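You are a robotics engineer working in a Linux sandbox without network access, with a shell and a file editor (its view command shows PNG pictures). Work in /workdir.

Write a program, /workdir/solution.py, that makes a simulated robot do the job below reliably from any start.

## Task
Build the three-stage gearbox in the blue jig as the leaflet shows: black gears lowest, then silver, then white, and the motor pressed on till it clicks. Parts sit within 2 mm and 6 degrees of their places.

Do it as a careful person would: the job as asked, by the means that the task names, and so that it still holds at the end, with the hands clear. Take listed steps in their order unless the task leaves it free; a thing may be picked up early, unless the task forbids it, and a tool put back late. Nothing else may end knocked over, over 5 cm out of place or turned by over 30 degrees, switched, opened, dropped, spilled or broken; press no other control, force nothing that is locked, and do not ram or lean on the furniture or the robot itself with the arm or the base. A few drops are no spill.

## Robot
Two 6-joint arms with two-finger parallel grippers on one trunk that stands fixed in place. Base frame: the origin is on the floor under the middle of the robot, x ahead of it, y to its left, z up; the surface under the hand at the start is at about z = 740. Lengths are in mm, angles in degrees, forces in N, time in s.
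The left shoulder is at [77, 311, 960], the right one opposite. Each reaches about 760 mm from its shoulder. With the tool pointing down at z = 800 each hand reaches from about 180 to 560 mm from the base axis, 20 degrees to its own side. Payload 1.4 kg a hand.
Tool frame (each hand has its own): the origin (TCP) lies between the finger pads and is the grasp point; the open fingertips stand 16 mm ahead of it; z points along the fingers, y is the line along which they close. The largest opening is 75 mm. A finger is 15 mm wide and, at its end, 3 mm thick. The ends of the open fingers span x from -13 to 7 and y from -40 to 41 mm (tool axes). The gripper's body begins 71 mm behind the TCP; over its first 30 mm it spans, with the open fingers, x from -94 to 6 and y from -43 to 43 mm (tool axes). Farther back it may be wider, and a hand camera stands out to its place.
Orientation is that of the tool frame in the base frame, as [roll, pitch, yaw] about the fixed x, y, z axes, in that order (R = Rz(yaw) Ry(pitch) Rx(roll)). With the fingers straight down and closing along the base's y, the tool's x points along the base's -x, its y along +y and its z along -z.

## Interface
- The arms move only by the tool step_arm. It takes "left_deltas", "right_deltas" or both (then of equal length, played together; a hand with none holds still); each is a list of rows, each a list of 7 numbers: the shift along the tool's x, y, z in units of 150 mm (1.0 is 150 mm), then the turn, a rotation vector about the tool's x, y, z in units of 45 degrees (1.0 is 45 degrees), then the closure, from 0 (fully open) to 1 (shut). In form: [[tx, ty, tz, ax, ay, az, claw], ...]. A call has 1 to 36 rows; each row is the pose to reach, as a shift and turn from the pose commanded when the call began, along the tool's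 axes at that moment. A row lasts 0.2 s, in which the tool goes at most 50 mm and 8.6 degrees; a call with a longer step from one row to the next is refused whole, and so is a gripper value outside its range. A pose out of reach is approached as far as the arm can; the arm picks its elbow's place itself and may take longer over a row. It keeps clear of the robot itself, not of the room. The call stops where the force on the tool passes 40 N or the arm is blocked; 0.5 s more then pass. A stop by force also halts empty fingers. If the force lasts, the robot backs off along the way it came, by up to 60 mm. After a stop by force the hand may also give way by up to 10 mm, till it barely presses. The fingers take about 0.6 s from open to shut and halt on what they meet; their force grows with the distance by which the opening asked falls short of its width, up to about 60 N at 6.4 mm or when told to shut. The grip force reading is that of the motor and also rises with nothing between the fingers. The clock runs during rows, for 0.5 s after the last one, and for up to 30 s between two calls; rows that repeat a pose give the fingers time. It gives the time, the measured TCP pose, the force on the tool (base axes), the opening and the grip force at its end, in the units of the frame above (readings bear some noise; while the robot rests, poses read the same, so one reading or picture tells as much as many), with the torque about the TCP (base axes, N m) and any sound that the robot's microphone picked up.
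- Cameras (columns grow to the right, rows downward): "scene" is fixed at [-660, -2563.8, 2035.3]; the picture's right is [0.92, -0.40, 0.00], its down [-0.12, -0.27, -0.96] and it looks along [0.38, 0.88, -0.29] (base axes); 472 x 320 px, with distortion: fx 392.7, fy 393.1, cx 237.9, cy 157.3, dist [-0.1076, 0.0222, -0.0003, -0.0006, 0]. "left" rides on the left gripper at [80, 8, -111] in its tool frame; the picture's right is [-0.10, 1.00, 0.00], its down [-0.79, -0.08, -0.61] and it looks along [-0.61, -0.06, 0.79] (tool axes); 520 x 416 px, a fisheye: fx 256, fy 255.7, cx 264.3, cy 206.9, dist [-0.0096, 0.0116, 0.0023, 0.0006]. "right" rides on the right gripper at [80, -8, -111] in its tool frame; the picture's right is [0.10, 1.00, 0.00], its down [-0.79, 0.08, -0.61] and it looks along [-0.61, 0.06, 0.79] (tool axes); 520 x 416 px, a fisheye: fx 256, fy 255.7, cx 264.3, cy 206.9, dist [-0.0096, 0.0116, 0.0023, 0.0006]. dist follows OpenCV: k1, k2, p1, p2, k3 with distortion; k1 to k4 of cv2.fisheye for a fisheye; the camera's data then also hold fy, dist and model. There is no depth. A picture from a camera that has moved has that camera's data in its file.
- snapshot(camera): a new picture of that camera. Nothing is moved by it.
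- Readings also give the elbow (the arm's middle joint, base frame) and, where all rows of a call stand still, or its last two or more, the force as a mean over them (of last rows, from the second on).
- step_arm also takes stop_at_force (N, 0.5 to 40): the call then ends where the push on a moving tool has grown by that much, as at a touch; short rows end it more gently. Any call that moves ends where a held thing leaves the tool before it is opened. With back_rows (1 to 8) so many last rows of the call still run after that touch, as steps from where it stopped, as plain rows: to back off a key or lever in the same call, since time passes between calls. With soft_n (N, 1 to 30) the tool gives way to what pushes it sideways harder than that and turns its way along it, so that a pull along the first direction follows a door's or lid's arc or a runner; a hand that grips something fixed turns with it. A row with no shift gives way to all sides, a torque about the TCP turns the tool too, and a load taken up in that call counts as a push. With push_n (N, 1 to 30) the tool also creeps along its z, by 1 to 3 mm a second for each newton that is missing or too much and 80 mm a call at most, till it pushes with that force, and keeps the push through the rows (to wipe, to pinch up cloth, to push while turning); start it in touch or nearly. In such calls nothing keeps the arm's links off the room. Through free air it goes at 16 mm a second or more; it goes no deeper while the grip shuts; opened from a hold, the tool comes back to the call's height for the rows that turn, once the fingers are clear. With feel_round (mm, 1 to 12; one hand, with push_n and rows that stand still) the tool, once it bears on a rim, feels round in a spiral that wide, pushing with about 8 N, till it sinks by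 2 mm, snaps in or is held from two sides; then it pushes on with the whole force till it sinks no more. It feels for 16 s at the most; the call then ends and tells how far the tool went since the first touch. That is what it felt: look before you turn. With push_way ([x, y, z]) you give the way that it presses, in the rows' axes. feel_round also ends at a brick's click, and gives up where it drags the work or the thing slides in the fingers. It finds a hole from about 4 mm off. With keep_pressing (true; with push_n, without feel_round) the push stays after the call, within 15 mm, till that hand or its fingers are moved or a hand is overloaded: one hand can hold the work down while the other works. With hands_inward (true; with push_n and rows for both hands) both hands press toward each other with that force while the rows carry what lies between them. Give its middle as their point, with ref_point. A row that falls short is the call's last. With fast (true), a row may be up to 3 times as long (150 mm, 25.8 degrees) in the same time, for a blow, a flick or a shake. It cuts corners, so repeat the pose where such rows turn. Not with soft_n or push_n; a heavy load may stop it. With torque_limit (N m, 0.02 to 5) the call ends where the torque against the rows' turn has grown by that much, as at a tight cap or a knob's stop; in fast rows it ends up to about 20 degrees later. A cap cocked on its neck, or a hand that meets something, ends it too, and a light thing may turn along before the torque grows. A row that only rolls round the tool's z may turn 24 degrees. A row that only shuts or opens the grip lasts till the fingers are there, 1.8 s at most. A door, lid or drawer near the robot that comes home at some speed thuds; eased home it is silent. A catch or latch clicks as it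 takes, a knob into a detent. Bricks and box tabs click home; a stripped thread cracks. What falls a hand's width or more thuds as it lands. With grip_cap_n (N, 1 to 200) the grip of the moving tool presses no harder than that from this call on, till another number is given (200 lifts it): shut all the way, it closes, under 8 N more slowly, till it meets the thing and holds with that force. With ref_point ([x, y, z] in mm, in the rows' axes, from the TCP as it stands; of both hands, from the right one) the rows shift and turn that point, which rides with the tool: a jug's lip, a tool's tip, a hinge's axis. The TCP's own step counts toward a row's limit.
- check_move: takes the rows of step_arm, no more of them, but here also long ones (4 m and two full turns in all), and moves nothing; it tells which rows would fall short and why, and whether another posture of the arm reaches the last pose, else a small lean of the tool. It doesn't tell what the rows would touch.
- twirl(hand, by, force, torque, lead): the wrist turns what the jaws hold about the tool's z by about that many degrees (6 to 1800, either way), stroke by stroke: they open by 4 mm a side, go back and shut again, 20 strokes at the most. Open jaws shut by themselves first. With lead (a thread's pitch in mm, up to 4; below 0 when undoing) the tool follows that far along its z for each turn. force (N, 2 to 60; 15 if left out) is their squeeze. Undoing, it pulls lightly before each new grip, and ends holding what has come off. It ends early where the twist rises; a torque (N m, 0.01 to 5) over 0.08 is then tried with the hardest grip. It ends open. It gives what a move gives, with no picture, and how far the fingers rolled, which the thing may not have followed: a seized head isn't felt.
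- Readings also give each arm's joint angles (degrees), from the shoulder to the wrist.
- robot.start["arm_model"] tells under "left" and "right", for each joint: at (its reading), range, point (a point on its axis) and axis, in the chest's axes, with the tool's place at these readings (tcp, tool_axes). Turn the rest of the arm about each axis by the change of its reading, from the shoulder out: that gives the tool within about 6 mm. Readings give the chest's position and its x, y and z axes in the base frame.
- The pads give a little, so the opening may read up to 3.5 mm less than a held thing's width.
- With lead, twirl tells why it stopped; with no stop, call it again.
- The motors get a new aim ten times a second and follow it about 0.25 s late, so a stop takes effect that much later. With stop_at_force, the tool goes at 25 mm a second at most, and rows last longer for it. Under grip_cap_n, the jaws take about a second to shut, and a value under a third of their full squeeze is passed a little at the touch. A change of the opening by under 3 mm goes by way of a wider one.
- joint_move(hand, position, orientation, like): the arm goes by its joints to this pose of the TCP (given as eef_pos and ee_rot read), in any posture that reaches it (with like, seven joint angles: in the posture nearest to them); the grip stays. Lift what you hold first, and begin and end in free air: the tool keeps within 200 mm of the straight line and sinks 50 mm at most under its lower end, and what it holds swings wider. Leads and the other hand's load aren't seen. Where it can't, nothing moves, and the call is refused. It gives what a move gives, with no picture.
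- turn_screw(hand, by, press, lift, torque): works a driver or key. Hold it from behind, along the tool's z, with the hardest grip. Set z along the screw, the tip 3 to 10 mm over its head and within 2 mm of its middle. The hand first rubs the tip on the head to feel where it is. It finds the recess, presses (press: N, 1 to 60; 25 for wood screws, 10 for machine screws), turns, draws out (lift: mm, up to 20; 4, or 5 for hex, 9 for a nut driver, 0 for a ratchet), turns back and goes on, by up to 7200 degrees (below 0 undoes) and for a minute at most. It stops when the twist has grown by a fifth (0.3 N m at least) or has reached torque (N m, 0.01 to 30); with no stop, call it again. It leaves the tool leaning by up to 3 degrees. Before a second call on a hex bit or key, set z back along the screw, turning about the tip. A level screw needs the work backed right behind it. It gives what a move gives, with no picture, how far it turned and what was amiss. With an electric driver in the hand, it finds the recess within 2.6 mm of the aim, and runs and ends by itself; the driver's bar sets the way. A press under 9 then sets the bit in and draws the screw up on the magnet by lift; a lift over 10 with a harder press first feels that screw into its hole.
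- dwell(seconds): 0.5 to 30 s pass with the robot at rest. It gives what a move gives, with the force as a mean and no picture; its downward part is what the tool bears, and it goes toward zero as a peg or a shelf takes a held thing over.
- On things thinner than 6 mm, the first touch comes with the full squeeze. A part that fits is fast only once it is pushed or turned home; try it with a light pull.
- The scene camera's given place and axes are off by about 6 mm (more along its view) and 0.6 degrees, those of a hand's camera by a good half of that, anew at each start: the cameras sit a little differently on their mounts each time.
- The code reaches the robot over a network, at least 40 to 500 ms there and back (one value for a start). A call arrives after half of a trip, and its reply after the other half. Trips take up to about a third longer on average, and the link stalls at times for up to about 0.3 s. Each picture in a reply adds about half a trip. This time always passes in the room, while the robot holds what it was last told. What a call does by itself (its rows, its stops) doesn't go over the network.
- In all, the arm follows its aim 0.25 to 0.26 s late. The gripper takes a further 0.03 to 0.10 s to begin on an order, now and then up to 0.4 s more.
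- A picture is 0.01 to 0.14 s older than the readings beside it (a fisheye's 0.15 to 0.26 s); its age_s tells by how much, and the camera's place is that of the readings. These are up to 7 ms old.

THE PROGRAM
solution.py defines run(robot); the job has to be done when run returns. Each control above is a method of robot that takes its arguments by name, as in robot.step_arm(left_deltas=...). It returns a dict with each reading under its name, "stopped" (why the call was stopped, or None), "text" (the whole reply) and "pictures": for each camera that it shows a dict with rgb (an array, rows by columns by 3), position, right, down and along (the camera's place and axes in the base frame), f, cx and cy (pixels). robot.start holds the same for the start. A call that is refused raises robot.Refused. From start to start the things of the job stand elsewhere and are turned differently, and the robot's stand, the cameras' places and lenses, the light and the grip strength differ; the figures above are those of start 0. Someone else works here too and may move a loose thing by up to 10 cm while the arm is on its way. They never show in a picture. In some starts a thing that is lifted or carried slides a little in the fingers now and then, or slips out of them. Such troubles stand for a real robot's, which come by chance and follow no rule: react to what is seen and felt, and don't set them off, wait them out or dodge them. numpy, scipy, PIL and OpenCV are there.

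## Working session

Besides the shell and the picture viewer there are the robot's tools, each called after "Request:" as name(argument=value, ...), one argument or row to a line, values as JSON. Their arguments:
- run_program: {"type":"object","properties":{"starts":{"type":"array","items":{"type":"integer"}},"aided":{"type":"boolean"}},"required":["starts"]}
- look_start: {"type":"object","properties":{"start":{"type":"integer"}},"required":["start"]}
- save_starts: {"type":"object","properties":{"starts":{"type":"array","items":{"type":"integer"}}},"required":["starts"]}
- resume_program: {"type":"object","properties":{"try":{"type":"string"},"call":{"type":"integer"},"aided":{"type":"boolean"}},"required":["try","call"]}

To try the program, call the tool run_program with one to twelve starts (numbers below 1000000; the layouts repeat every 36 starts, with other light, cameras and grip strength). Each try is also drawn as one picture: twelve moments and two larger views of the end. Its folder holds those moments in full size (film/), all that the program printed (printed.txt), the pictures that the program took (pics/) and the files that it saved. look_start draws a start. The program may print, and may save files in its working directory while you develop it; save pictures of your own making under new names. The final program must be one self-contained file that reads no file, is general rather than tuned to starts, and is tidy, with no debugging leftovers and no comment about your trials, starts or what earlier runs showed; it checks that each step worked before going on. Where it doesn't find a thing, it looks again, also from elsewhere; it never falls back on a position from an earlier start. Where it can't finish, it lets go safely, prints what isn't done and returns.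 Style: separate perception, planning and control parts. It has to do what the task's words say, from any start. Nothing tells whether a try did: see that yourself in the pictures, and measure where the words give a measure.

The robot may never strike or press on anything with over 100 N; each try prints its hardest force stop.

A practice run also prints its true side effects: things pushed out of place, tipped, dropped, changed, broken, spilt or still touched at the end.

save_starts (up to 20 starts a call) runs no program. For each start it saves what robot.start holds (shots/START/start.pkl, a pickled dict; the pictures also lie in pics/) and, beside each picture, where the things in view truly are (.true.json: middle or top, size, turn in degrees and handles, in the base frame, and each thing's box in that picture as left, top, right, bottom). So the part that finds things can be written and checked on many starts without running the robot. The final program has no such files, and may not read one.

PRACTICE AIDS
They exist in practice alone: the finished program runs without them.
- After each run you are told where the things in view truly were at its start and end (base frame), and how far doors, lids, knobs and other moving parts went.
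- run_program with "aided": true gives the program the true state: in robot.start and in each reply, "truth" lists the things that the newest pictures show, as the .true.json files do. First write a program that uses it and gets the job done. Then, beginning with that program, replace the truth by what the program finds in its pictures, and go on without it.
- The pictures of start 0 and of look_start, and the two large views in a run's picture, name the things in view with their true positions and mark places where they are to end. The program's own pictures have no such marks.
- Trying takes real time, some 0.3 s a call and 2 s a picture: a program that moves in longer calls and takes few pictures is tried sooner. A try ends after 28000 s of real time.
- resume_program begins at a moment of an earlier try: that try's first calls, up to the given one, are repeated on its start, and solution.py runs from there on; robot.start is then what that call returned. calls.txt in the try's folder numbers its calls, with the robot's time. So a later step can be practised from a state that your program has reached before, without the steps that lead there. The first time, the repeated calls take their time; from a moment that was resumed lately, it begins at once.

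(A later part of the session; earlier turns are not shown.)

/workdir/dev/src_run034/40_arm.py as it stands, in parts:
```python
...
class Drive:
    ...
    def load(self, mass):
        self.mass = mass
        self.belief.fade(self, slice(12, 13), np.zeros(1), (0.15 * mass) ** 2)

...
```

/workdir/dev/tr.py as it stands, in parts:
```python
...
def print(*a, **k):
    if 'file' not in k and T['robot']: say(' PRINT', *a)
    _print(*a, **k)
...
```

```bash
cd /workdir; sed -n 1p runs/035_start25/trace.txt | cut -c1-1800; sed -n 32,266p runs/035_start25/trace.txt | cut -c1-190
```

```text
  74 jig [526.3 -50.9 740. ] yaw 89.9 tilt 0.0
 120 == STEP 2 bearing clock 220 cpu 17 []
 120   plan bearing 0.07 [ 768.  -245.1  740. ] yaw 0.0 tilt 0.0 right pitch 53 cost 19.4 RELAY [ 460. -160.  740.] yaw 10.0 tilt 0.0 
 123      see inspect bearing 0.70/13  [ 761.7 -247.4  739.8] yaw 0.0 tilt 0.0 
 123   plan bearing 0.05 [ 761.7 -247.4  739.8] yaw 0.0 tilt 0.0 right pitch 50 cost 13.3 RELAY [ 460. -160.  740.] yaw 0.0 tilt 0.0 
 124      settle 1.62 in 0 [-2.6  -1.13 -5.97  0.07  0.58  0.09] [-2.6  -1.13 -5.97  0.07  0.58  0.09]
 126      see pick bearing 0.48/12  [ 765.1 -247.4  739.7] yaw 0.0 tilt 0.0 
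 129      settle 0.78 in 2 [-1.33 -0.75 -2.8   0.16  0.1   0.  ] [-0.43 -0.6   0.03  0.93 -0.06 -0.3 ]
 130     dip 13.9 -> 13.3 [ 757.2  -249.8   751.75] lack 0.15
 131     dip 7.0 -> 0.4 [ 758.14 -249.33  751.36] lack 0.15
 131     floor -2.9
 133      settle 0.83 in 1 [ 3.99 -0.19  9.11  0.02 -1.04 -0.03] [-0.54 -0.69 -0.25  0.08  0.35 -0.03]
 134     dip 8.2 -> 1.3  lack 0.30
 137      settle 0.58 in 3 [-0.39 -1.01  1.05  0.01  0.34 -0.1 ] [-1.73 -0.04 -5.63 -0.1   0.18  0.77]
 138     dip 13.6 -> 14.2  lack 0.32
 139     grip 19.5 -> 20.4 [ 758.36 -249.89  756.95]
 140     grip 40.0 -> 40.0 [ 761.95 -250.26  765.62]
 140  PRINT The bearing is tried again: the fingers did not close on it.
 140  RECOVER {'regrip': False} False
 141     grip 40.0 -> 40.0 [ 762.29 -250.45  764.01]
 145   plan bearing 0.01 [ 766.8 -247.1  740. ] yaw 0.0 tilt 0.0 right pitch 53 cost 23.3 RELAY [ 460. -160.  740.] yaw 10.0 tilt 0.0 
 148      see inspect bearing 0.70/2  [ 765.2 -246.4  739.9] yaw -0.0 tilt 0.0 
 148   plan bearing 0.02 [ 765.2 -246.4  739.9] yaw -0.0 tilt 0.0 right pitch 50 cost 21.1 RELAY [ 460. -160.  740.] yaw 0.0 tilt 0.0 
 149      settle 1.07 in 0 [-1.18 -0.6  -1.18 -0.11  0.    0.2 ] [-1.18 -0.6  -1.18 -0.11  0.    0.2 ]
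 151      see pick bearing 0.53/2  [ 764.6 -246.7  740. ] yaw 0.0 tilt 0.0 
 154      settle 0.70 in 3 [-1.02 -1.28 -3.19 -0.1  -0.15  0.14] [ 1.15  0.21  5.05  1.03 -0.9  -0.18]
 155     dip 8.9 -> 7.1 [ 756.85 -250.7   753.36] lack 0.32
 156     dip 7.0 -> 0.2 [ 756.88 -250.25  753.14] lack 0.32
 156     floor -1.4
 159      settle 0.82 in 2 [ 3.18  0.53  8.34  0.08 -0.76  0.23] [-0.73 -0.5  -0.29  0.14  0.29  0.09]
 160     dip 8.3 -> 7.7  lack 0.34
 161     grip 19.5 -> 19.9 [ 758.35 -248.4   758.41]
 162     grip 40.0 -> 40.3 [ 758.96 -249.15  757.69]
 162  PRINT The bearing is tried again: the fingers did not close on it.
 162  RECOVER {'regrip': False} False
 163     grip 40.0 -> 40.3 [ 758.9  -248.62  757.36]
 167   plan bearing 0.07 [ 768.5 -246.3  740. ] yaw 0.0 tilt 0.0 right pitch 54 cost 102.8  RAKE
 170      see inspect bearing 0.83/1  [ 770.1 -245.5  739.9] yaw -0.0 tilt 0.0 
 170   plan bearing 0.00 [ 770.1 -245.5  739.9] yaw -0.0 tilt 0.0 right pitch 54 cost 103.0  RAKE
 171     grip 0.0 -> 0.0 [ 772.72 -249.46  805.08]
 172      settle 0.97 in 0 [-0.89 -0.73 -1.07  0.02 -0.05  0.  ] [-0.89 -0.73 -1.07  0.02 -0.05  0.  ]
 173     dip 19.0 -> 9.0 [ 777.47 -248.29  762.52] lack 0.34
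 176     grip 75.0 -> 74.9 [ 732.13 -250.22  795.11]
 180   plan bearing 0.00 [ 766.7 -246.6  740. ] yaw 0.0 tilt 0.0 right pitch 53 cost 26.7 RELAY [ 460. -160.  740.] yaw 10.0 tilt 0.0 
 183      see inspect bearing 0.72/0  [ 762.8 -245.9  740. ] yaw 0.0 tilt 0.0 
 183   plan bearing 0.00 [ 762.8 -245.9  740. ] yaw 0.0 tilt 0.0 right pitch 50 cost 22.3 RELAY [ 460. -160.  740.] yaw 0.0 tilt 0.0 
 185      settle 1.16 in 1 [ -6.28  -0.52 -12.84   0.1    1.47   0.05] [-3.02 -0.33 -9.73  0.42  0.87 -0.23]
 188      see pick bearing 0.70/11  [ 765.6 -246.3  739.8] yaw -0.0 tilt 0.0 
 193      settle 0.62 in 4 [-1.85 -0.9  -2.28 -0.02  0.33  0.08] [-0.32 -0.23  0.85  0.36 -0.05  0.55]
 194     dip 13.1 -> 12.3 [ 758.92 -249.48  751.98] lack 0.34
 195     dip 7.0 -> -2.3 [ 759.86 -249.12  754.28] lack 0.34
 195     floor 0.1
 199      settle 0.77 in 3 [ 2.1  -0.85  7.04  0.16 -0.52  0.05] [ 1.32 -0.23  2.08 -0.34 -0.71  1.19]
 200     dip 5.9 -> 6.9  lack 0.28
 201     grip 19.5 -> 19.9 [ 756.51 -249.54  756.93]
 202     grip 40.0 -> 40.0 [ 756.7  -249.74  757.25]
 202  PRINT The bearing is tried again: the fingers did not close on it.
 202  RECOVER {'regrip': False} False
 203     grip 40.0 -> 40.0 [ 756.73 -249.83  757.21]
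 207   plan bearing 0.00 [ 767.1 -244.4  740. ] yaw 0.0 tilt 0.0 right pitch 53 cost 36.1 RELAY [ 460. -160.  740.] yaw 10.0 tilt 0.0 
 210      see inspect bearing 0.74/1  [ 765.2 -244.3  739.9] yaw -0.0 tilt 0.0 
 210   plan bearing 0.00 [ 765.2 -244.3  739.9] yaw -0.0 tilt 0.0 right pitch 53 cost 30.4 RELAY [ 460. -160.  740.] yaw 10.0 tilt 0.0 
 211      settle 1.23 in 0 [-0.71 -1.15 -4.39 -0.15  0.13 -0.16] [-0.71 -1.15 -4.39 -0.15  0.13 -0.16]
 213      see pick bearing 0.65/2  [ 765.6 -244.6  739.9] yaw 0.0 tilt 0.0 
 215      settle 0.86 in 1 [-2.12 -1.28 -7.11 -0.02  0.65  0.01] [ 0.2  -0.72 -0.89  0.3   0.09  0.32]
 216     dip 14.8 -> 12.2 [ 753.16 -245.47  753.43] lack 0.28
 217     dip 7.0 -> 1.5 [ 752.95 -246.08  751.97] lack 0.28
 217     floor -2.0
 219      settle 0.52 in 1 [ 1.39 -0.95  4.87 -0.03 -0.57 -0.05] [ 1.35 -0.18  3.78  0.8  -0.35 -0.79]
 220     dip 4.2 -> 7.3  lack 0.26
 223      settle 0.37 in 2 [ 0.52 -1.15  6.19  0.02 -0.44 -0.15] [ 0.97  0.24  2.93  0.33 -0.69  0.22]
 224     dip 5.1 -> 1.0  lack 0.38
 224      settle 0.45 in 0 [ 1.37  0.13  3.92  0.32 -0.75  0.19] [ 1.37  0.13  3.92  0.32 -0.75  0.19]
 225     dip 4.1 -> 7.1  lack 0.33
 228      settle 0.80 in 2 [ 2.85 -1.17  8.23  0.06 -0.8  -0.16] [-1.1  -0.78 -3.44  0.47  0.53  0.05]
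 229     dip 11.5 -> 10.4  lack 0.36
 230     grip 19.5 -> 20.0 [ 754.62 -246.33  758.33]
 231     grip 40.0 -> 40.0 [ 753.46 -246.13  756.73]
 231  PRINT The bearing is tried again: the fingers did not close on it.
 231  RECOVER {'regrip': False} False
 232     grip 40.0 -> 40.0 [ 753.13 -245.81  756.49]
 236   plan bearing 0.08 [ 787.  -241.7  740. ] yaw 0.0 tilt 0.0 right pitch 57 cost 107.3  RAKE
 240      see inspect bearing 0.95/1  [ 789.6 -238.7  740. ] yaw 0.0 tilt 0.0 
 240   plan bearing 0.03 [ 789.6 -238.7  740. ] yaw 0.0 tilt 0.0 right pitch 57 cost 107.9  RAKE
 241     grip 0.0 -> 0.2 [ 790.12 -246.27  806.66]
 242      settle 1.17 in 0 [-2.05  0.26 -4.45 -0.07  0.73  0.12] [-2.05  0.26 -4.45 -0.07  0.73  0.12]
 243     dip 22.2 -> 14.2 [ 794.88 -243.9   758.39] lack 0.36
 246     grip 75.0 -> 75.1 [ 749.92 -246.62  797.71]
 249   plan bearing 0.17 [ 785.  -242.5  740. ] yaw 0.0 tilt 0.0 right pitch 53 cost 94.4 RELAY [ 460. -160.  740.] yaw 0.0 tilt 0.0 
 254      see inspect bearing 0.58/9  [ 793.3 -241.9  740.2] yaw 0.1 tilt 0.0 
 254   plan bearing -0.32 [ 793.3 -241.9  740.2] yaw 0.1 tilt 0.0 right pitch 60 cost 108.3  RAKE
 256     grip 0.0 -> 0.1 [ 779.87 -249.96  779.15]
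 261      settle 12.77 in 4 [12.4   1.57 12.01 -0.29 -1.9   0.06] [12.51 -2.78  2.29 -8.04 12.4  -0.19]
 262     dip 9.9 -> 0.2 [ 782.69 -250.37  759.73] lack 0.36
 265     grip 75.0 -> 74.9 [ 735.08 -256.25  780.18]
 268   plan bearing 0.07 [ 790.9 -241.   740. ] yaw 0.0 tilt 0.0 right pitch 60 cost 108.0  RAKE
 269   STOP [ 0.08 74.7  38.96  4.23 -3.89 60.41] an, tilt: [-5.7, 58.7]
stops so far: 2, the hardest at 40 N
stopped in row 19 (right hand): the force on the tool passed its limit at 40 N (the readings are from after the stop); the commanded pose is now the measured one | 
 269  PRINT The bearing is tried again: stopped in row 19 (right hand): the force on the tool passed its limit at 40 N (the readings are from after the stop); the commanded pose is now the m
 269  RECOVER {'regrip': False} False
 270     grip 40.0 -> 40.1 [ 772.66 -249.17  767.55]
 275   plan bearing 0.18 [662.6  23.9 740. ] yaw 0.0 tilt 0.0 left pitch 50 cost 15.1 RELAY [420.   0. 740.] yaw -40.0 tilt 0.0 
 279      see inspect bearing 0.28/1 BAD [649.6  11.  740. ] yaw 0.0 tilt 0.0 
 288   GONE bearing [662.61  23.92 743.7 ] 
 288  SURVEY
 328   plan bearing 0.14 [ 790.4 -241.7  740. ] yaw 0.0 tilt 0.0 right pitch 60 cost 108.0  RAKE
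 332      see inspect bearing 0.83/2  [ 792.6 -242.7  739.9] yaw 0.0 tilt 0.0 
 332   plan bearing 0.00 [ 792.6 -242.7  739.9] yaw 0.0 tilt 0.0 right pitch 60 cost 108.3  RAKE
 333     grip 0.0 -> 0.0 [ 788.78 -245.44  797.88]
 336      settle 1.00 in 2 [ 5.82 -0.74  5.38 -0.02 -1.31 -0.08] [ 2.    0.1   8.11 -1.23  1.15  1.26]
 337     dip 9.4 -> 2.3 [ 797.19 -248.37  756.75] lack 0.36
 340     grip 75.0 -> 74.9 [ 749.42 -251.1   797.45]
 343   plan bearing 0.10 [ 780.3 -242.8  740. ] yaw 0.0 tilt 0.0 right pitch 53 cost 50.9 RELAY [ 460. -160.  740.] yaw 0.0 tilt 0.0 
 347      see inspect bearing 0.71/0  [ 797.8 -240.5  740. ] yaw 0.0 tilt 0.0 
 347   plan bearing 0.03 [ 797.8 -240.5  740. ] yaw 0.0 tilt 0.0 right pitch 60 cost 109.5  RAKE
 349     grip 0.0 -> 0.1 [ 791.81 -248.57  773.49]
 350      settle 1.42 in 0 [ 0.55  1.3  -0.12 -0.17 -0.25  0.02] [ 0.55  1.3  -0.12 -0.17 -0.25  0.02]
 351     dip 18.0 -> 13.6 [ 799.5  -247.47  754.27] lack 0.36
 354     grip 75.0 -> 74.6 [ 757.54 -249.75  807.36]
 358   plan bearing 0.05 [ 779.7 -242.9  740. ] yaw 0.0 tilt 0.0 right pitch 53 cost 48.0 RELAY [ 460. -160.  740.] yaw 0.0 tilt 0.0 
 362      see inspect bearing 0.72/0  [ 789.  -241.1  740. ] yaw -0.0 tilt 0.0 
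 362   plan bearing 0.00 [ 789.  -241.1  740. ] yaw -0.0 tilt 0.0 right pitch 57 cost 107.9  RAKE
 364     grip 0.0 -> 0.0 [ 784.64 -247.57  774.81]
 366      settle 0.89 in 1 [ 2.89 -1.08  8.65 -0.08 -1.07 -0.23] [ 2.13  0.26  5.58  0.14 -0.6   0.15]
 367     dip 12.5 -> 7.3 [ 792.6  -247.02  755.63] lack 0.36
 370     grip 75.0 -> 75.1 [ 751.49 -248.97  811.23]
 373   plan bearing 0.01 [ 768.5 -242.1  740. ] yaw 0.0 tilt 0.0 right pitch 53 cost 35.5 RELAY [ 460. -160.  740.] yaw 0.0 tilt 0.0 
 376      see inspect bearing 0.71/0  [ 778.  -239.6  740. ] yaw 0.0 tilt 0.0 
 376   plan bearing 0.00 [ 778.  -239.6  740. ] yaw 0.0 tilt 0.0 right pitch 53 cost 44.5 RELAY [ 460. -160.  740.] yaw 0.0 tilt 0.0 
 378      settle 0.81 in 1 [-1.36  1.47  2.64  0.16  0.38  0.28] [-1.19 -0.35 -6.24 -0.23  0.67 -0.19]
 381      see pick bearing 0.67/1  [ 778.5 -239.7  740. ] yaw 0.0 tilt 0.0 
 386      settle 2.67 in 4 [-0.32 -0.16 -4.19 -0.17  0.2  -0.11] [ 4.97  0.2   8.68  0.57  0.01 -0.38]
 387     dip 5.2 -> 1.6 [ 765.1  -243.45  754.55] lack 0.36
 388     dip 7.0 -> 1.6 [ 764.77 -243.59  752.94] lack 0.36
 389     dip 7.0 -> -0.2 [ 765.29 -243.47  753.12] lack 0.36
 389     floor -0.7
 394      settle 1.18 in 4 [-1.62  0.25 -7.4  -0.09  0.77 -0.01] [ 2.53  0.59  5.32 -1.07 -0.15  0.86]
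 395     dip 2.7 -> 3.3  lack 0.44
 396     grip 19.5 -> 20.0 [ 764.72 -244.79  756.82]
 397     grip 40.0 -> 39.9 [ 764.69 -244.76  758.15]
 397  PRINT The bearing is tried again: the fingers did not close on it.
 397  RECOVER {'regrip': False} False
 398     grip 40.0 -> 39.9 [ 764.31 -244.77  756.41]
 402   plan bearing 0.07 [ 788.  -235.4  740. ] yaw 0.0 tilt 0.0 right pitch 57 cost 107.7  RAKE
 403   STOP [ 1.63 73.38 18.45 51.91 -3.71 46.02] an, tilt: [-5.7, 58.7]
stops so far: 3, the hardest at 40 N
stopped in row 15 (right hand): the force on the tool passed its limit at 40 N (the readings are from after the stop); the commanded pose is now the measured one | 
 403  PRINT The bearing is tried again: stopped in row 15 (right hand): the force on the tool passed its limit at 40 N (the readings are from after the stop); the commanded pose is now the m
 403  RECOVER {'regrip': False} False
 404     grip 40.0 -> 39.9 [ 696.81 -240.59  798.23]
 412   STOP [-3.13 68.45 19.46 57.43 -5.3  51.2 ] an, tilt: [-5.7, 58.7]
stops so far: 4, the hardest at 40 N
stopped in row 21 (right hand): the force on the tool passed its limit at 40 N (the readings are from after the stop); the commanded pose is now the measured one | 
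 412  PRINT A view is left out: stopped in row 21 (right hand): the force on the tool passed its limit at 40 N (the readings are from after the stop); the commanded pose is now the measured 
 412  SURVEY
 452   plan bearing 0.18 [ 785.6 -231.3  740. ] yaw 0.0 tilt 0.0 right pitch 57 cost 107.3  RAKE
 456      see inspect bearing 0.88/0  [ 788.6 -235.5  740. ] yaw -0.0 tilt 0.0 
 456   plan bearing 0.01 [ 788.6 -235.5  740. ] yaw -0.0 tilt 0.0 right pitch 57 cost 107.9  RAKE
 458     grip 0.0 -> 0.0 [ 791.8  -237.89  800.65]
 461      settle 0.99 in 2 [ 2.36 -2.48  0.96 -0.17 -0.35 -0.07] [ 1.21 -0.63  2.12  0.27  0.16  0.73]
 462     dip 15.7 -> 8.2 [ 791.75 -238.82  757.9 ] lack 0.44
 465     grip 75.0 -> 74.7 [ 744.71 -241.99  797.77]
 468   plan bearing 0.02 [ 774.2 -235.3  740. ] yaw 0.0 tilt 0.0 right pitch 53 cost 42.7 RELAY [ 460. -160.  740.] yaw 0.0 tilt 0.0 
 472      see inspect bearing 0.72/0  [ 783.8 -232.8  740. ] yaw -0.0 tilt 0.0 
 472   plan bearing 0.00 [ 783.8 -232.8  740. ] yaw -0.0 tilt 0.0 right pitch 57 cost 106.4  RAKE
 474     grip 0.0 -> 0.0 [ 784.31 -236.1   797.37]
 476      settle 0.98 in 1 [ 0.97 -1.38  1.11 -0.07 -0.41  0.01] [ 1.13 -0.5   1.3   0.12 -0.2   0.3 ]
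 477     dip 16.6 -> 8.8 [ 787.64 -236.72  759.15] lack 0.44
 480     grip 75.0 -> 75.0 [ 741.89 -238.58  798.7 ]
 483   plan bearing 0.08 [ 769.5 -235.5  740. ] yaw 0.0 tilt 0.0 right pitch 53 cost 39.7 RELAY [ 460. -160.  740.] yaw 0.0 tilt 0.0 
 486      see inspect bearing 0.69/0  [ 780.4 -233.   740. ] yaw 0.0 tilt 0.0 
 486   plan bearing 0.00 [ 780.4 -233.   740. ] yaw 0.0 tilt 0.0 right pitch 57 cost 105.3  RAKE
 488     grip 0.0 -> 0.0 [ 782.05 -236.75  799.44]
 490      settle 0.71 in 1 [ 3.01 -0.85  8.6  -0.02 -0.88 -0.07] [-0.92 -0.64 -3.53  0.2   0.54  0.26]
 491     dip 21.4 -> 15.0 [ 783.74 -237.05  757.78] lack 0.44
 494     grip 75.0 -> 75.0 [ 742.6  -237.59  807.4 ]
 498   plan bearing 0.00 [ 761.2 -235.   740. ] yaw 0.0 tilt 0.0 right pitch 50 cost 35.8 RELAY [ 460. -160.  740.] yaw 0.0 tilt 0.0 
 502      see inspect bearing 0.66/0  [ 771.9 -232.4  740. ] yaw -0.0 tilt 0.0 
 502   plan bearing 0.00 [ 771.9 -232.4  740. ] yaw -0.0 tilt 0.0 right pitch 53 cost 41.6 RELAY [ 460. -160.  740.] yaw 0.0 tilt 0.0 
 504      settle 2.13 in 0 [ 1.2  -1.76  0.01 -0.05 -0.27 -0.13] [ 1.2  -1.76  0.01 -0.05 -0.27 -0.13]
 506      see pick bearing 0.64/4  [ 771.2 -232.9  739.9] yaw -0.0 tilt 0.0 
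 507      settle 0.50 in 1 [ 0.35 -2.53 -4.11 -0.05 -0.2  -0.16] [-0.69 -0.41 -2.65  0.51  0.04  0.61]
 508     dip 16.6 -> 13.1 [ 758.97 -236.06  754.36] lack 0.44
 509     dip 7.0 -> 0.8 [ 758.36 -235.7   753.58] lack 0.44
 509     floor -0.4
 514      settle 2.31 in 4 [ 0.5  -1.4   1.36 -0.09 -0.08 -0.26] [ 2.58 -0.19  0.92  0.6   0.1   0.16]
 515     dip 7.1 -> 10.3  lack 0.46
 516      settle 0.66 in 0 [-0.6  -0.66 -1.68 -0.18 -0.01  0.11] [-0.6  -0.66 -1.68 -0.18 -0.01  0.11]
 517     dip 9.7 -> 11.4  lack 0.46
 519      settle 0.67 in 1 [ 1.11 -1.42  1.22 -0.1  -0.23 -0.02] [ 0.97 -0.53  3.17  0.28 -0.3   0.39]
 520     dip 4.8 -> 6.7  lack 0.54
 522      settle 0.83 in 1 [-0.32 -1.06 -0.47 -0.1   0.18 -0.08] [-0.42 -0.74 -0.33  0.67  0.4  -0.74]
 523     dip 8.3 -> 8.1  lack 0.60
 524     grip 19.5 -> 24.5 [ 758.6  -235.18  757.56]
 524     take bearing tips 3.8
 528      held bearing 0.99/2 0.99  [ 0.1  0.  -0.1 -0.4  1.  -0.1] [ 456.5 -160.8  760.3] yaw -0.0 tilt 1.9 
 530      settle 0.59 in 1 [ 5.41  2.24  2.99  0.43 -1.02 -0.06] [ 3.01 -0.28  1.5  -0.26 -0.22 -0.49]
 531     dip 8.6 -> 10.3 [ 442.49 -164.81  750.87] lack 0.60
 532     grip 40.0 -> 40.3 [ 442.49 -164.81  750.87]
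 533   plan bearing 0.00 [ 454.3 -160.   740. ] yaw 0.0 tilt 0.0 right pitch 15 cost 0.5  
 536      see inspect bearing 0.88/0  [ 447.9 -164.5  740. ] yaw 0.0 tilt 0.0 
 536   plan bearing 0.03 [ 447.9 -164.5  740. ] yaw 0.0 tilt 0.0 right pitch 15 cost 0.5  
 537      settle 2.31 in 0 [ 2.33 -0.18  0.07 -0.06 -0.2   0.03] [ 2.33 -0.18  0.07 -0.06 -0.2   0.03]
 539      see pick bearing 0.92/3  [ 448.1 -164.3  739.9] yaw 0.0 tilt 0.0 
 542      settle 0.74 in 3 [ 2.81  0.06 -3.17 -0.05 -0.24  0.01] [-0.46 -0.23  0.36  0.56  0.51 -0.88]
 543     dip 13.6 -> 14.3 [ 445.6  -165.01  753.05] lack 0.60
 544     dip 7.0 -> 0.9 [ 445.23 -164.88  752.19] lack 0.60
 544     floor -4.6
 547      settle 0.60 in 2 [ 0.22 -1.75 -1.27 -0.31 -0.02 -0.12] [-0.33 -0.53 -0.98  0.4   0.24 -2.97]
 548     dip 9.1 -> 11.7  lack 0.48
 549      settle 0.75 in 0 [-1.89 -1.39 -3.84 -0.21  0.48 -0.23] [-1.89 -1.39 -3.84 -0.21  0.48 -0.23]
 550     dip 11.9 -> 13.5  lack 0.41
 551      settle 0.76 in 0 [-0.35 -0.92 -1.22 -0.07  0.1   0.1 ] [-0.35 -0.92 -1.22 -0.07  0.1   0.1 ]
 552     dip 9.2 -> 11.9  lack 0.29
 554      settle 0.69 in 1 [ 0.52 -0.93 -0.09  0.06 -0.06 -0.08] [ 0.51 -0.41 -0.02  0.39  0.03 -1.2 ]
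 555     dip 8.0 -> 9.5  lack 0.24
 556      settle 0.46 in 0 [-0.42 -0.3  -1.62 -0.04  0.19 -0.04] [-0.42 -0.3  -1.62 -0.04  0.19 -0.04]
 557     dip 9.7 -> 9.4  lack 0.25
 558     grip 19.5 -> 24.8 [ 448.61 -163.58  760.16]
 558     take bearing tips 3.8
 562      see insert jig 0.92/5 
 562      see insert cover 0.84/3 
 562      held bearing 0.93/2 0.92  [-0.3 -0.2 -0.4  0.3 -0.5  0. ] [521.9 -49.6 811.2] yaw 90.4 tilt 0.2 
 562    hover 5 [0. 0.] 0 q [30. 55. 42. 63. -1.  2.]
 566      settle 0.35 in 3 [ 1.4   0.24 -0.94 -0.02 -0.04 -0.06] [ 0.63  0.32  2.02  0.15  0.32 -1.38]
 568      see hover jig 0.90/12 
 568      see hover cover 0.75/2 
 568      held bearing 0.84/1 0.83  [ 0.2  0.1 -0.3  0.1 -0.2 -0. ] [526.8 -52.9 797.5] yaw 91.0 tilt 0.8 
 570      settle 0.31 in 2 [ 0.19  2.51  2.64  0.2   0.4  -1.14] [ 0.51  0.22  1.72 -0.33  0.34 -3.16]
 571     dip 7.3 -> 3.5 [ 0.68  0.68 -3.76 -0.39  0.3  -3.09] lack 0.25
 573     press 5 [ 2.11  0.09 -0.45 -0.25 -0.12 -3.15] False
 574     grip 34.0 -> 33.5 [522.62 -52.   813.05]
 577      see has_gone_home jig 0.87/7 
 577      see has_gone_home cover 0.81/5 
 577    SEAT bearing 0.78/0.5 [-1.15 -0.73  0.87  0.44 -0.59 -0.  ] [526.  -51.  791.1] yaw 89.8 tilt 0.2 
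```

Request:
save_starts(
  starts=[25,27,35],
)

```text
shots/25: start.pkl, pics/000_scene.true.json, pics/000_right.true.json, pics/000_left.true.json
shots/27: start.pkl, pics/000_scene.true.json, pics/000_right.true.json, pics/000_left.true.json
shots/35: start.pkl, pics/000_scene.true.json, pics/000_right.true.json, pics/000_left.true.json
```

```bash
cd /workdir; python3 - <<'E'
import json
for s in (25,27,35):
    d=json.load(open(f'shots/{s}/pics/000_scene.true.json'))
    th = d if isinstance(d,list) else d.get('things',d)
    print(s)
    for t in th:
        print('  ',{k:(v) for k,v in t.items() if k in('name','middle','top','turn','tilt')})
E
cat dev/j3.py | head -40; cat dev/v1.py | head -40
```

```text
25
   {'name': 'gear cover', 'tilt': 0}
   {'name': 'ball bearing', 'tilt': 0}
   {'name': 'output spindle', 'tilt': 0}
   {'name': 'black planet gear', 'tilt': 0}
   {'name': 'black planet gear', 'tilt': 0}
   {'name': 'black planet gear', 'tilt': 0}
   {'name': 'black ring gear', 'tilt': 0}
   {'name': 'planet carrier', 'tilt': 0}
   {'name': 'silver planet gear', 'tilt': 0}
   {'name': 'silver planet gear', 'tilt': 0}
   {'name': 'silver ring gear', 'tilt': 0}
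   {'name': 'planet carrier', 'tilt': 0}
   {'name': 'white planet gear', 'tilt': 0}
   {'name': 'white planet gear', 'tilt': 0}
   {'name': 'white planet gear', 'tilt': 0}
   {'name': 'white ring gear', 'tilt': 0}
27
   {'name': 'gear cover', 'tilt': 0}
   {'name': 'ball bearing', 'tilt': 0}
   {'name': 'output spindle', 'tilt': 0}
   {'name': 'black planet gear', 'tilt': 0}
   {'name': 'black planet gear', 'tilt': 0}
   {'name': 'black planet gear', 'tilt': 0}
   {'name': 'black ring gear', 'tilt': 0}
   {'name': 'planet carrier', 'tilt': 0}
   {'name': 'silver planet gear', 'tilt': 0}
   {'name': 'silver planet gear', 'tilt': 0}
   {'name': 'silver planet gear', 'tilt': 0}
   {'name': 'silver ring gear', 'tilt': 0}
   {'name': 'planet carrier', 'tilt': 0}
   {'name': 'white planet gear', 'tilt': 0}
   {'name': 'white planet gear', 'tilt': 0}
   {'name': 'white planet gear', 'tilt': 0}
35
   {'name': 'gear cover', 'tilt': 0}
   {'name': 'ball bearing', 'tilt': 0}
   {'name': 'output spindle', 'tilt': 0}
   {'name': 'black planet gear', 'tilt': 0}
   {'name': 'black planet gear', 'tilt': 0}
   {'name': 'black planet gear', 'tilt': 0}
   {'name': 'black ring gear', 'tilt': 0}
   {'name': 'planet carrier', 'tilt': 0}
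   {'name': 'silver planet gear', 'tilt': 0}
   {'name': 'silver planet gear', 'tilt': 0}
   {'name': 'silver planet gear', 'tilt': 0}
   {'name': 'silver ring gear', 'tilt': 0}
   {'name': 'planet carrier', 'tilt': 0}
   {'name': 'white planet gear', 'tilt': 0}
   {'name': 'white planet gear', 'tilt': 0}
   {'name': 'white planet gear', 'tilt': 0}
"""j3.py RUN x y [max]: crops of a table point in all pictures that show it"""
from i1 import *
run=sys.argv[1]; pt=np.array([float(sys.argv[2]),float(sys.argv[3]),745]); ims=[]
for n,make in scene(run):
    b,p=make()
    if length(pt-p.eye)<float(os.environ.get('D',420)) and p.shows(pt[None],8)[0]:
        c=np.clip(p.project(pt).astype(int),40,[480,376]); im=bgr(p.rgb[c[1]-40:c[1]+40,c[0]-40:c[0]+40],.55)
        im=np.ascontiguousarray(cv2.resize(im,None,fx=3,fy=3,interpolation=cv2.INTER_CUBIC)[::-1,::-1]); cv2.putText(im,'%d %s %.0f'%(n['call']+1,n['tag'][:5],length(pt-p.eye)),(3,16),0,.5,(0,255,255),1); ims.append(im)
        if len(ims)>=int((sys.argv[4:] or [24])[0]): break
cv2.imwrite('/workdir/view/a.png',grid(ims,6))
from lib import *
# v1.py run:call[,call] ... -> crops of those pictures
ims=[]; half=int(os.environ.get('H',90)); sc=float(os.environ.get('S',2))
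for a in sys.argv[1:]:
    run,calls=a.split(':'); P={p.call+1:p for p in shots(run)}
    for c in calls.split(','):
        p=P[int(c)]; ims.append(crop(p,sc,half,not os.environ.get('NO')))
cv2.imwrite('/workdir/view/a.png',grid(ims,int(os.environ.get('C',4))))
```

```bash
cd /workdir; cat src/40_arm.py
```

```text
# ================================================================ control

class Drive:
    """What an arm's motors have been told, and how far they rest behind it.

    A joint stops short by its friction, against the way it last went, and sags under the load
    in the hand. Both are learnt from the moves, and so is the command itself, which the robot
    changes when a move is stopped or falls short.
    """
    STIFFNESS = np.array([80, 76, 76, 11, 10, 10])
    SAG = np.array([0, -.13, -.12, 0, 0, 0])
    SCATTER = np.array([.15, .35, .5, .3, .2, .15])

    def __init__(self, chain, q):
        self.chain, self.command = chain, q.copy()
        self.friction, self.mass = np.array([.38, 1.38, .88, .68, .6, .68]), 0.0
        self.belief = Belief()
        self.belief.reset(self, np.diag([.1] * 6 + [0] * 7) ** 2)

    def correct(self, change):
        self.friction = self.friction + change[:6]
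        self.command = self.command - change[6:12]
        self.mass += change[12]

    def sag(self, q):
        """The lag of each joint under one kilogram in the hand."""
        lever = self.chain.jacobian(q, self.chain.tool(q)[:3, 3])[2] / RAD / 1000
        return 9.81 * lever / self.STIFFNESS / RAD

    def aim(self, q, direction=0):
        """The command under which joints that go in a direction come to rest at q."""
        return q + self.friction * direction + self.SAG + self.mass * self.sag(q)

    def learn(self, q, direction, lead):
        """Learns from where joints came to rest, under a command that led the present one."""
        went = direction != 0
        rows = np.c_[np.diag(direction), np.eye(6), self.sag(q)]
        residual = np.clip(self.command + lead - self.aim(q, direction), -2.5, 2.5)
        self.belief.update(rows[went], residual[went], np.diag(self.SCATTER[went] ** 2))

    def load(self, mass):
        self.mass = mass
        self.belief.fade(self, slice(12, 13), np.zeros(1), (0.15 * mass) ** 2)

    def lose_track(self, q):
        self.command = self.aim(q)
        self.belief.fade(self, slice(6, 12), np.zeros(6), self.friction ** 2)


class Arm:
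    """Moves one arm by joint paths, and leaves its motors slack within their friction."""
    ROW_SHIFT, ROW_TURN, MOST_ROWS = 46.0, 8.0, 36
    LEAST_BEND, EASY_BEND = 14, 24
    PULSE_START, PULSE_GAIN = np.array([.72, 1.6, 1.1, .8, .78, .75]), 0.7
    PULSE_SCATTER = np.array([.12, .3, .35, .09, .07, .1])

    def __init__(self, robot, name, belief):
        self.robot, self.name = robot, name
        self.side = 1 if name == 'left' else -1
        model = robot.start['arm_model'][name]
        self.chain = Chain(model, np.round(robot.start['chest position']))
        self.q, self.play = self.chain.angles(model['at']), np.zeros(6)
        mount = inverse(self.stated_tool(robot.start)) @ Picture.stated_pose(robot.start['pictures'][name])
        self.sensor = Sensor(self.chain, self.q, mount, belief)
        self.drive = Drive(self.chain, self.q)
        self.pulse_start = np.tile(self.PULSE_START, (2, 1))
        self.dip_lack, self.asked_opening, self.heard = 0.2, Gripper.WIDEST, ''
        self.read(robot.start)

    def stated_tool(self, reply):
        roll, pitch, yaw = reply[self.name + '_ee_rot']
        return shift(*reply[self.name + '_eef_pos']) @ turn('z', yaw) @ turn('y', pitch) @ turn('x', roll)

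    def read(self, reply, direction=np.zeros(6)):
        """Takes the angles from a reply, sharpened by the finer reading of the tool's pose."""
        self.reply = reply
        self.opening = reply[self.name + '_gripper_width']
        q, tool = self.chain.angles(reply[self.name + '_joint angles']), self.stated_tool(reply)
        weights = np.array([.4] * 3 + [.7] * 3)
        jacobian = self.chain.jacobian(q, tool[:3, 3]) * weights[:, None]
        error = difference(tool, self.chain.tool(q)) * weights
        q = q + np.linalg.solve(jacobian.T @ jacobian + np.eye(6), jacobian.T @ error)
        crossed = (q - self.q) * (abs(q - self.q) > 0.12) / Sensor.HALF_PLAY
        self.play = np.where(direction, direction, np.clip(self.play + crossed, -1, 1))
        self.q = q
        self.sensor.moved_to(q, self.play)

    def call(self, control, **arguments):
        """Calls one of the robot's controls, and listens."""
        try:
            reply = getattr(self.robot, control)(**arguments)
        except self.robot.Refused as refusal:
            raise Setback(f'the robot refused: {refusal}') from refusal
        self.heard += str(reply.get('heard') or '')
        return reply

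    @property
    def clicked(self):
        return 'snap' in self.heard or 'click' in self.heard

    def tool(self):
        """Where the tool truly is."""
        return self.sensor.present_tool()

    def picture(self):
        """A picture taken once the joints have stopped creeping."""
        for _ in range(3):
            before = self.tool()
            self.read(self.call('dwell', seconds=0.5))
            if length((self.tool() - before)[:3, 3]) < 0.8:
                break
        return Picture(self.call('snapshot', camera=self.name)['pictures'][self.name], self.sensor, self.opening)

    def rows_needed(self, start, end):
        poses = self.chain.tool(np.linspace(start, end, 5))
        steps = np.array([difference(b, a) for a, b in zip(poses, poses[1:])])
        return 4 * max(length(steps[:, :3]).max() / self.ROW_SHIFT, length(steps[:, 3:]).max() / self.ROW_TURN)

    def send(self, commands, direction=np.zeros(6)):
        """Plays joint commands, one a row, with more rows between those that lie far apart."""
        rows = [self.drive.command]
        for command in commands:
            count = max(1, int(np.ceil(self.rows_needed(rows[-1], command))))
            rows += list(np.linspace(rows[-1], command, count + 1)[1:])
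        closure = float(np.clip(1 - self.asked_opening / Gripper.WIDEST, 0, 1))
        for first in range(1, len(rows), self.MOST_ROWS):
            part = np.array(rows[first:first + self.MOST_ROWS])
            poses = inverse(self.chain.tool(self.drive.command)) @ self.chain.tool(part)
            deltas = [[*map(float, difference(p, np.eye(4)) / np.repeat([150, 45], 3)), closure] for p in poses]
            reply = self.call('step_arm', **{self.name + '_deltas': deltas})
            self.drive.command = part[-1]
            self.read(reply, direction)
            if reply['stopped'] or 'out of reach' in reply['text']:
                self.drive.lose_track(self.q)
                if reply['stopped'] or np.ptp(rows, 0).any():
                    raise Setback(reply['stopped'] or 'a move fell short')

    def follow(self, path, rest=1, free=True):
        """Goes through joint angles, one set a row. Moves in free air teach the drive."""
        commands, previous = [], self.q
        direction, travel = np.zeros(6), np.zeros(6)
        for q in path:
            travel = np.where((q - previous) * travel < 0, 0, travel) + q - previous
            direction = np.where(abs(travel) > 0.1, np.sign(travel), direction)
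            if not commands:
                commands.append(self.drive.aim(self.q, direction))
            commands.append(self.drive.aim(q, direction))
            previous = q
        if abs(path[-1] - self.q).max() > 10:
            self.pulse_start[:] = self.PULSE_START
        lead = direction * self.drive.friction
        direction = direction * (abs(travel) > 0.8)
        self.send(commands + commands[-1:] * rest + [commands[-1] - lead], direction)
        if free and direction.any():
            self.drive.learn(self.q, direction, lead)

    def move(self, *waypoints, speed=0.9, **options):
        """Goes through joint waypoints, gently at the start and at the end."""
        points = np.array([self.q, *waypoints])
        marks = np.cumsum([0] + [self.rows_needed(a, b) + 1e-6 for a, b in zip(points, points[1:])])
        ramp = 3
        count = max(2, int(np.ceil(marks[-1] / speed + ramp - 1)))
        pace = np.minimum(np.minimum(np.arange(count) + 1, count - np.arange(count) - .5), ramp)
        progress = np.cumsum(pace) / pace.sum() * marks[-1]
        self.follow(np.array([np.interp(progress, marks, joint) for joint in points.T]).T, **options)

    def aim(self, tool):
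        """The motor angles for a true pose of the tool, approached from here."""
        travel = self.sensor.solve(tool, self.play) - self.q
        return self.sensor.solve(tool, np.where(abs(travel) > 0.15, np.sign(travel), self.play))

    def glide(self, goal, speed=0.5, **options):
        """Takes the tool to a pose along a straight line."""
        tool = self.tool()
        twist = difference(goal, tool)
        count = int(length(twist[:3]) / 15) + 1
        self.move(*[self.aim(nudged(tool, twist * (k + 1) / count)) for k in range(count)], speed=speed, **options)

    def error(self, goal, point):
        """The twist about a point that would take the tool to a pose."""
        tool = self.tool()
        return carried(point - tool[:3, 3]) @ difference(goal, tool)

    def best_step(self, error, jacobian):
        """The step of those joints whose gain is worth their scatter."""
        scatter = (self.PULSE_SCATTER * length(jacobian.T)) ** 2
        options = [(error @ error, np.zeros(6))]
        for moving in map(np.array, list(itertools.product((False, True), repeat=6))[1:]):
            step = np.zeros(6)
            step[moving] = np.linalg.lstsq(jacobian[:, moving], error, rcond=None)[0]
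            options.append((length(error - jacobian @ step) ** 2 + scatter @ (moving * (1 + step ** 2)), step))
        return min(options, key=lambda option: option[0])[1]

    def settle(self, goal, point, weights, tolerance, tries=7):
        """Brings the tool close to a pose by short pulses, which break a joint loose for a small
        step. The weights turn a twist about the point into a distance; returns what is left."""
        for _ in range(tries):
            error = weights @ self.error(goal, point)
            step = self.best_step(error, weights @ self.chain.jacobian(self.q, point))
            if length(error) < tolerance or not step.any():
                break
            way = np.sign(step)
            wanted = self.q + step + abs(way) * (way - self.play) * Sensor.HALF_PLAY
            if abs(step).max() > 1.2:
                self.move(wanted, speed=0.1)
                continue
            entry = (way > 0).astype(int), np.arange(6)
            pulse = self.drive.aim(self.q) + way * self.pulse_start[entry] + step / self.PULSE_GAIN
            self.send([pulse, pulse, self.drive.aim(wanted)])
            self.pulse_start[entry] += way * np.clip(wanted - self.q, -0.35, 0.35)
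        return length(weights @ self.error(goal, point))

    def poise(self, goal, point, height, weights, tolerance, tries):
        """Brings a point in the hand onto the arc along which the shoulder alone would lower the
        tool to a pose, about that height above it. Returns how far off the arc it stays."""
        goal, arc = self.within_reach(goal, self.LEAST_BEND), self.chain.jacobian(self.q, point)[:, 1]
        arc = arc / arc[2]
        start = nudged(goal, carried(goal[:3, 3] - point) @ arc * height)
        if length(self.error(start, point)[:3]) > 5:
            point = apply(start @ inverse(self.tool()), point)
            self.glide(start, 0.15)
        across = np.eye(6) - np.outer(arc * (1, 1, 0, 1, 1, 1), np.eye(6)[2])
        return self.settle(start, point, np.diag(weights) @ across, tolerance, tries)

    def dip(self, point, depth, free=False):
        """Lowers a point in the hand by the shoulder alone. Friction holds the other joints, so
        the path is known far better than that of a move of all of them."""
        wanted = self.q + np.eye(6)[1] * depth / -self.chain.jacobian(self.q, point)[2, 1]
        step = wanted - self.q + np.eye(6)[1] * self.dip_lack
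        self.follow([self.q + step * share for share in (.3, .6, .85, 1)], free=False)
        if free:
            self.dip_lack = np.clip(self.dip_lack + np.clip(0.3 * (wanted - self.q)[1], -0.15, 0.15), -0.1, 0.6)

    def press(self, point, force):
        """Presses a point in the hand straight down with a force, and lets off again."""
        torque = -force * self.chain.jacobian(self.q, point)[2] / RAD / 1000
        start = self.drive.aim(self.q, np.eye(6)[1])
        lead = torque / Drive.STIFFNESS / RAD
        self.send([start + lead * share for share in (.3, .6, .85, 1, 1, 1)])
        self.send([self.drive.aim(self.q)])

    def within_reach(self, tool, bend, back=0):
        """A tool pose, drawn back toward the shoulder at least as far as keeps a bend in the elbow."""
        outward = turn('z', heading(tool[:3, 3] - self.chain.base))[:2, 0]
        poses = shift(*-np.outer(outward, back + np.arange(150))) @ tool
        bends = self.chain.solve(inverse(self.sensor.foot()) @ poses)[:, 2]
        return poses[np.argmax(bends >= min(bend, bends.max()))]

    def raised(self, tool, height, back=0):
        return self.within_reach(shift(z=height) @ tool, self.EASY_BEND, back)

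    def rise(self, height, speed=0.25):
        self.glide(self.raised(self.tool(), height), speed)

    def fingertips(self):
        return Gripper.lowest(self.tool())

    def grip(self, opening):
        self.asked_opening = float(np.clip(opening, 0, Gripper.WIDEST))
        self.send([self.drive.command] * 2)
```

```bash
cd /workdir; python3 - <<'E'
import json
d=json.load(open(f'shots/25/pics/000_scene.true.json'))
print(type(d)); print(d[1] if isinstance(d,list) else str(d)[:600])
E
cd dev; H=110 S=1.6 C=4 python3 v1.py 035_start25:126,151,188,213,381,506,539,254
```

```text
<class 'dict'>
{'time_s': 0.0, 'things': [{'name': 'gear cover', 'centre': [384.0, -30.0, 759.0], 'size': [81.0, 58.0, 39.0], 'yaw': -49.0, 'tilt': 0, 'foot_top_z': [740.0, 779.0], 'box': [220, 171, 241, 192]}, {'name': 'ball bearing', 'centre': [763.0, -249.0, 744.0], 'size': [26.0, 26.0, 8.0], 'yaw': -170.0, 'tilt': 0, 'foot_top_z': [740.0, 748.0], 'box': [277, 84, 284, 91]}, {'name': 'output spindle', 'centre': [469.0, 383.0, 770.0], 'size': [43.0, 43.0, 60.0], 'yaw': 171.0, 'tilt': 0, 'foot_top_z': [740.0, 800.0], 'box': [81, 158, 97, 173]}, {'name': 'black planet gear', 'centre': [658.0, -128.0, 745.0],
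```

View /workdir/view/a.png

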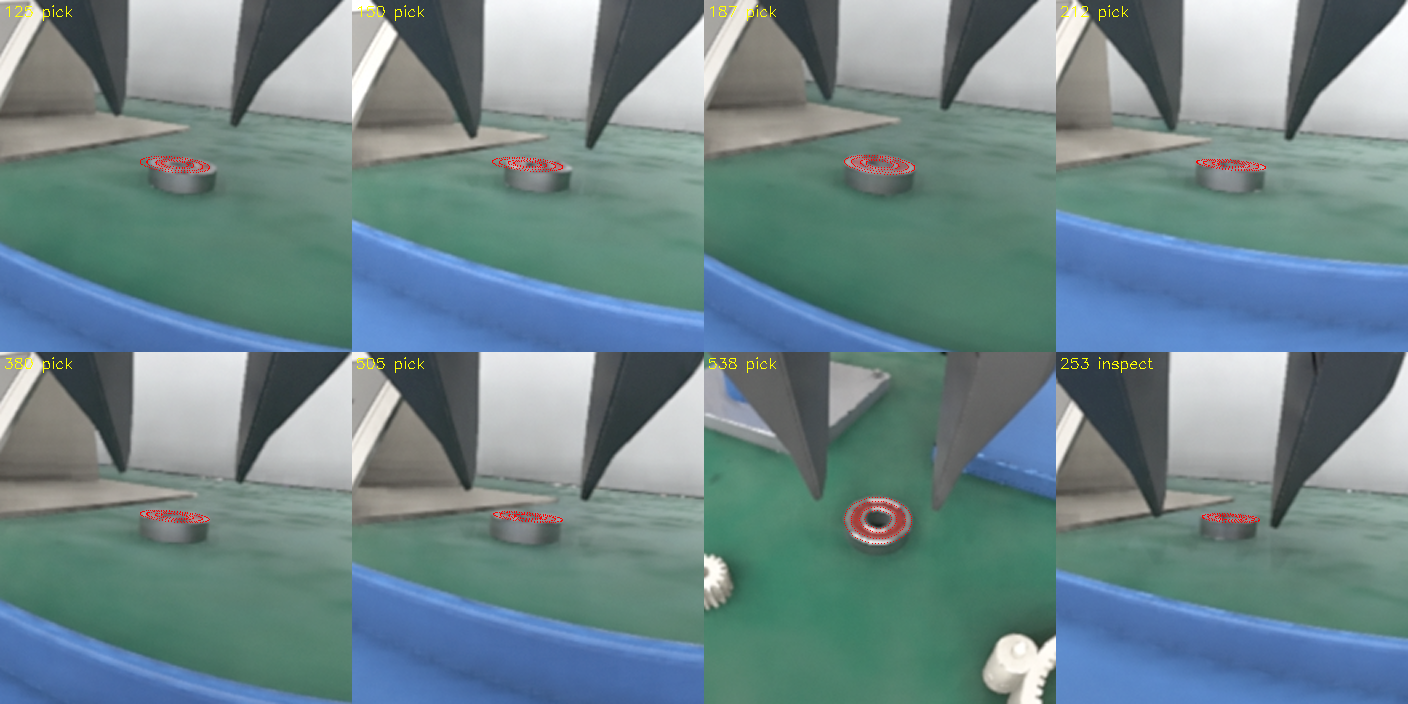

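```bash
cd /workdir; sed -n 1,2p runs/035_start25/trace.txt | cut -c1-300; ls runs/035_start25; cat dev/i1.py | head -60; grep -n "find_fixtures" -A32 src/25_search.py | head -70; grep -n "TRAY\b\|PLATE\b\|LEAFLET\|STAND\b" src/11_things.py
```

```text
  74 jig [526.3 -50.9 740. ] yaw 89.9 tilt 0.0
  74 == STEP 1 cover clock 134 cpu 11 []
calls.txt
checks.pkl
film
film.png
pics
printed.txt
rec.pkl
solution.py
trace.txt
from lib import *
import copy
def scene(run,start=None):
    """yields (bench, picture, note) for each noted picture with the things known at that time"""
    st,log,notes=load(run,start); st0=load_start(start) if start else st
    for n in notes:
        if not isinstance(n,dict) or 'known' not in n: continue
        def make(n=n):
            b=Bench(); a=Arm(FakeStart(st0),n['arm'],b.belief); s=a.sensor; s.values=n['values'].copy(); b.belief.reset(s,np.diag((Sensor.SPREAD*.03)**2))
            p=mkpic(log[n['call']][2]['pictures'][n['arm']],s,n['play'],n['opening']); s.q,s.play=p.q,p.play; p.truth=log[n['call']][2].get('truth'); p.call=n['call']
            b.table.widen([[200,-700],[900,-700],[900,700],[200,700]])
            for k,T,held,fitted in n['known']:
                t=b.add(Thing(KINDS[k],inverse(s.present_tool())@T if held else T,s if held else None,fitted=fitted),[.3]*6 if fitted or KINDS[k] not in PARTS else Bench.UPRIGHT)
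            return b,p
        yield n,make
if __name__=='__main__':
    ims=[]
    for run in sys.argv[1:]:
        for n,make in scene(run):
            if n['tag']!='inspect' or not n['things']: continue
            b,p=make(); kind=KINDS[n['things'][0][0]]; f=Finder(b,[p]); at=n['things'][0][1][:3,3]
            found=sorted(f.find([kind]),key=lambda t:length(t.middle()-at))
            if not found: print(run,p.call,'none'); continue
            t=found[0]; g=f.adopted[t]; s=''
            keep=t.place
            for r,pl in [(r,r.thing.place) for r in g.rivals][:0]:
                t.place=pl; b.belief.reset(t,np.diag((Bench.UPRIGHT if r.upright else Bench.TILTED)**2)); fit=b.fit(p,t); s+=' [%.0f/%.0f %.0f>%.0f d%.2f s%.2f n%d]'%(tilt_of(r.thing.place),heading(r.thing.place[:3,0]),r.gain,heading(fit.pose[:3,0]),r.density,fit.support,fit.count)
            f.sharpen(t); u=min([u for u in p.truth if KN.get(u['name']) is kind],key=lambda u:length(t.middle()-u['centre']))
            print(run,p.call,kind.name,'true yaw %.0f tilt %.0f'%(u['yaw'],u['tilt']),'-> %.0f %.0f'%(heading(t.pose[:3,0]),tilt_of(t.pose)),s)
            ims.append(draw(p,[t],3 if kind.shape.radius<20 else 1.875,50 if kind.shape.radius<20 else 80,text=f'{run} {p.call}'))
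    cv2.imwrite('/workdir/view/a.png',grid(ims,5))
221:    def find_fixtures(self, jig):
222-        """Finds what stands about besides the parts. The kit plate lies square to the jig."""
223-        yaw = heading(jig.pose[:3, 0])
224-        for kind, *description in ((KIT_PLATE, 'cream', (137, 101), yaw + np.arange(-4, 5, 2)),
225-                                   (TRAY, 'blue', (100, 80), range(0, 180, 3)),
226-                                   (LEAFLET, 'paper', (70, 210), range(-30, 31, 2), -26)):
227-            if self.bench.lacks(kind):
228-                self.find_flat(kind, *description)
51:KIT_PLATE = Kind('kit plate', Solid(
58:TRAY = Kind('tray', Solid(Box('blue', 100, 80, 0, 4, faint=ALL_FAINT),
61:LEAFLET = Kind('leaflet', Solid(*[Box('paper', 96 - 9 * k, 212, 0, 34 * k + 34, 9 * k, 0, ALL_FAINT) for k in range(8)]), 360)
63:STAND = Kind('robot stand', Solid(Box('dark', 168, 450, 0, 862)), 360)
```

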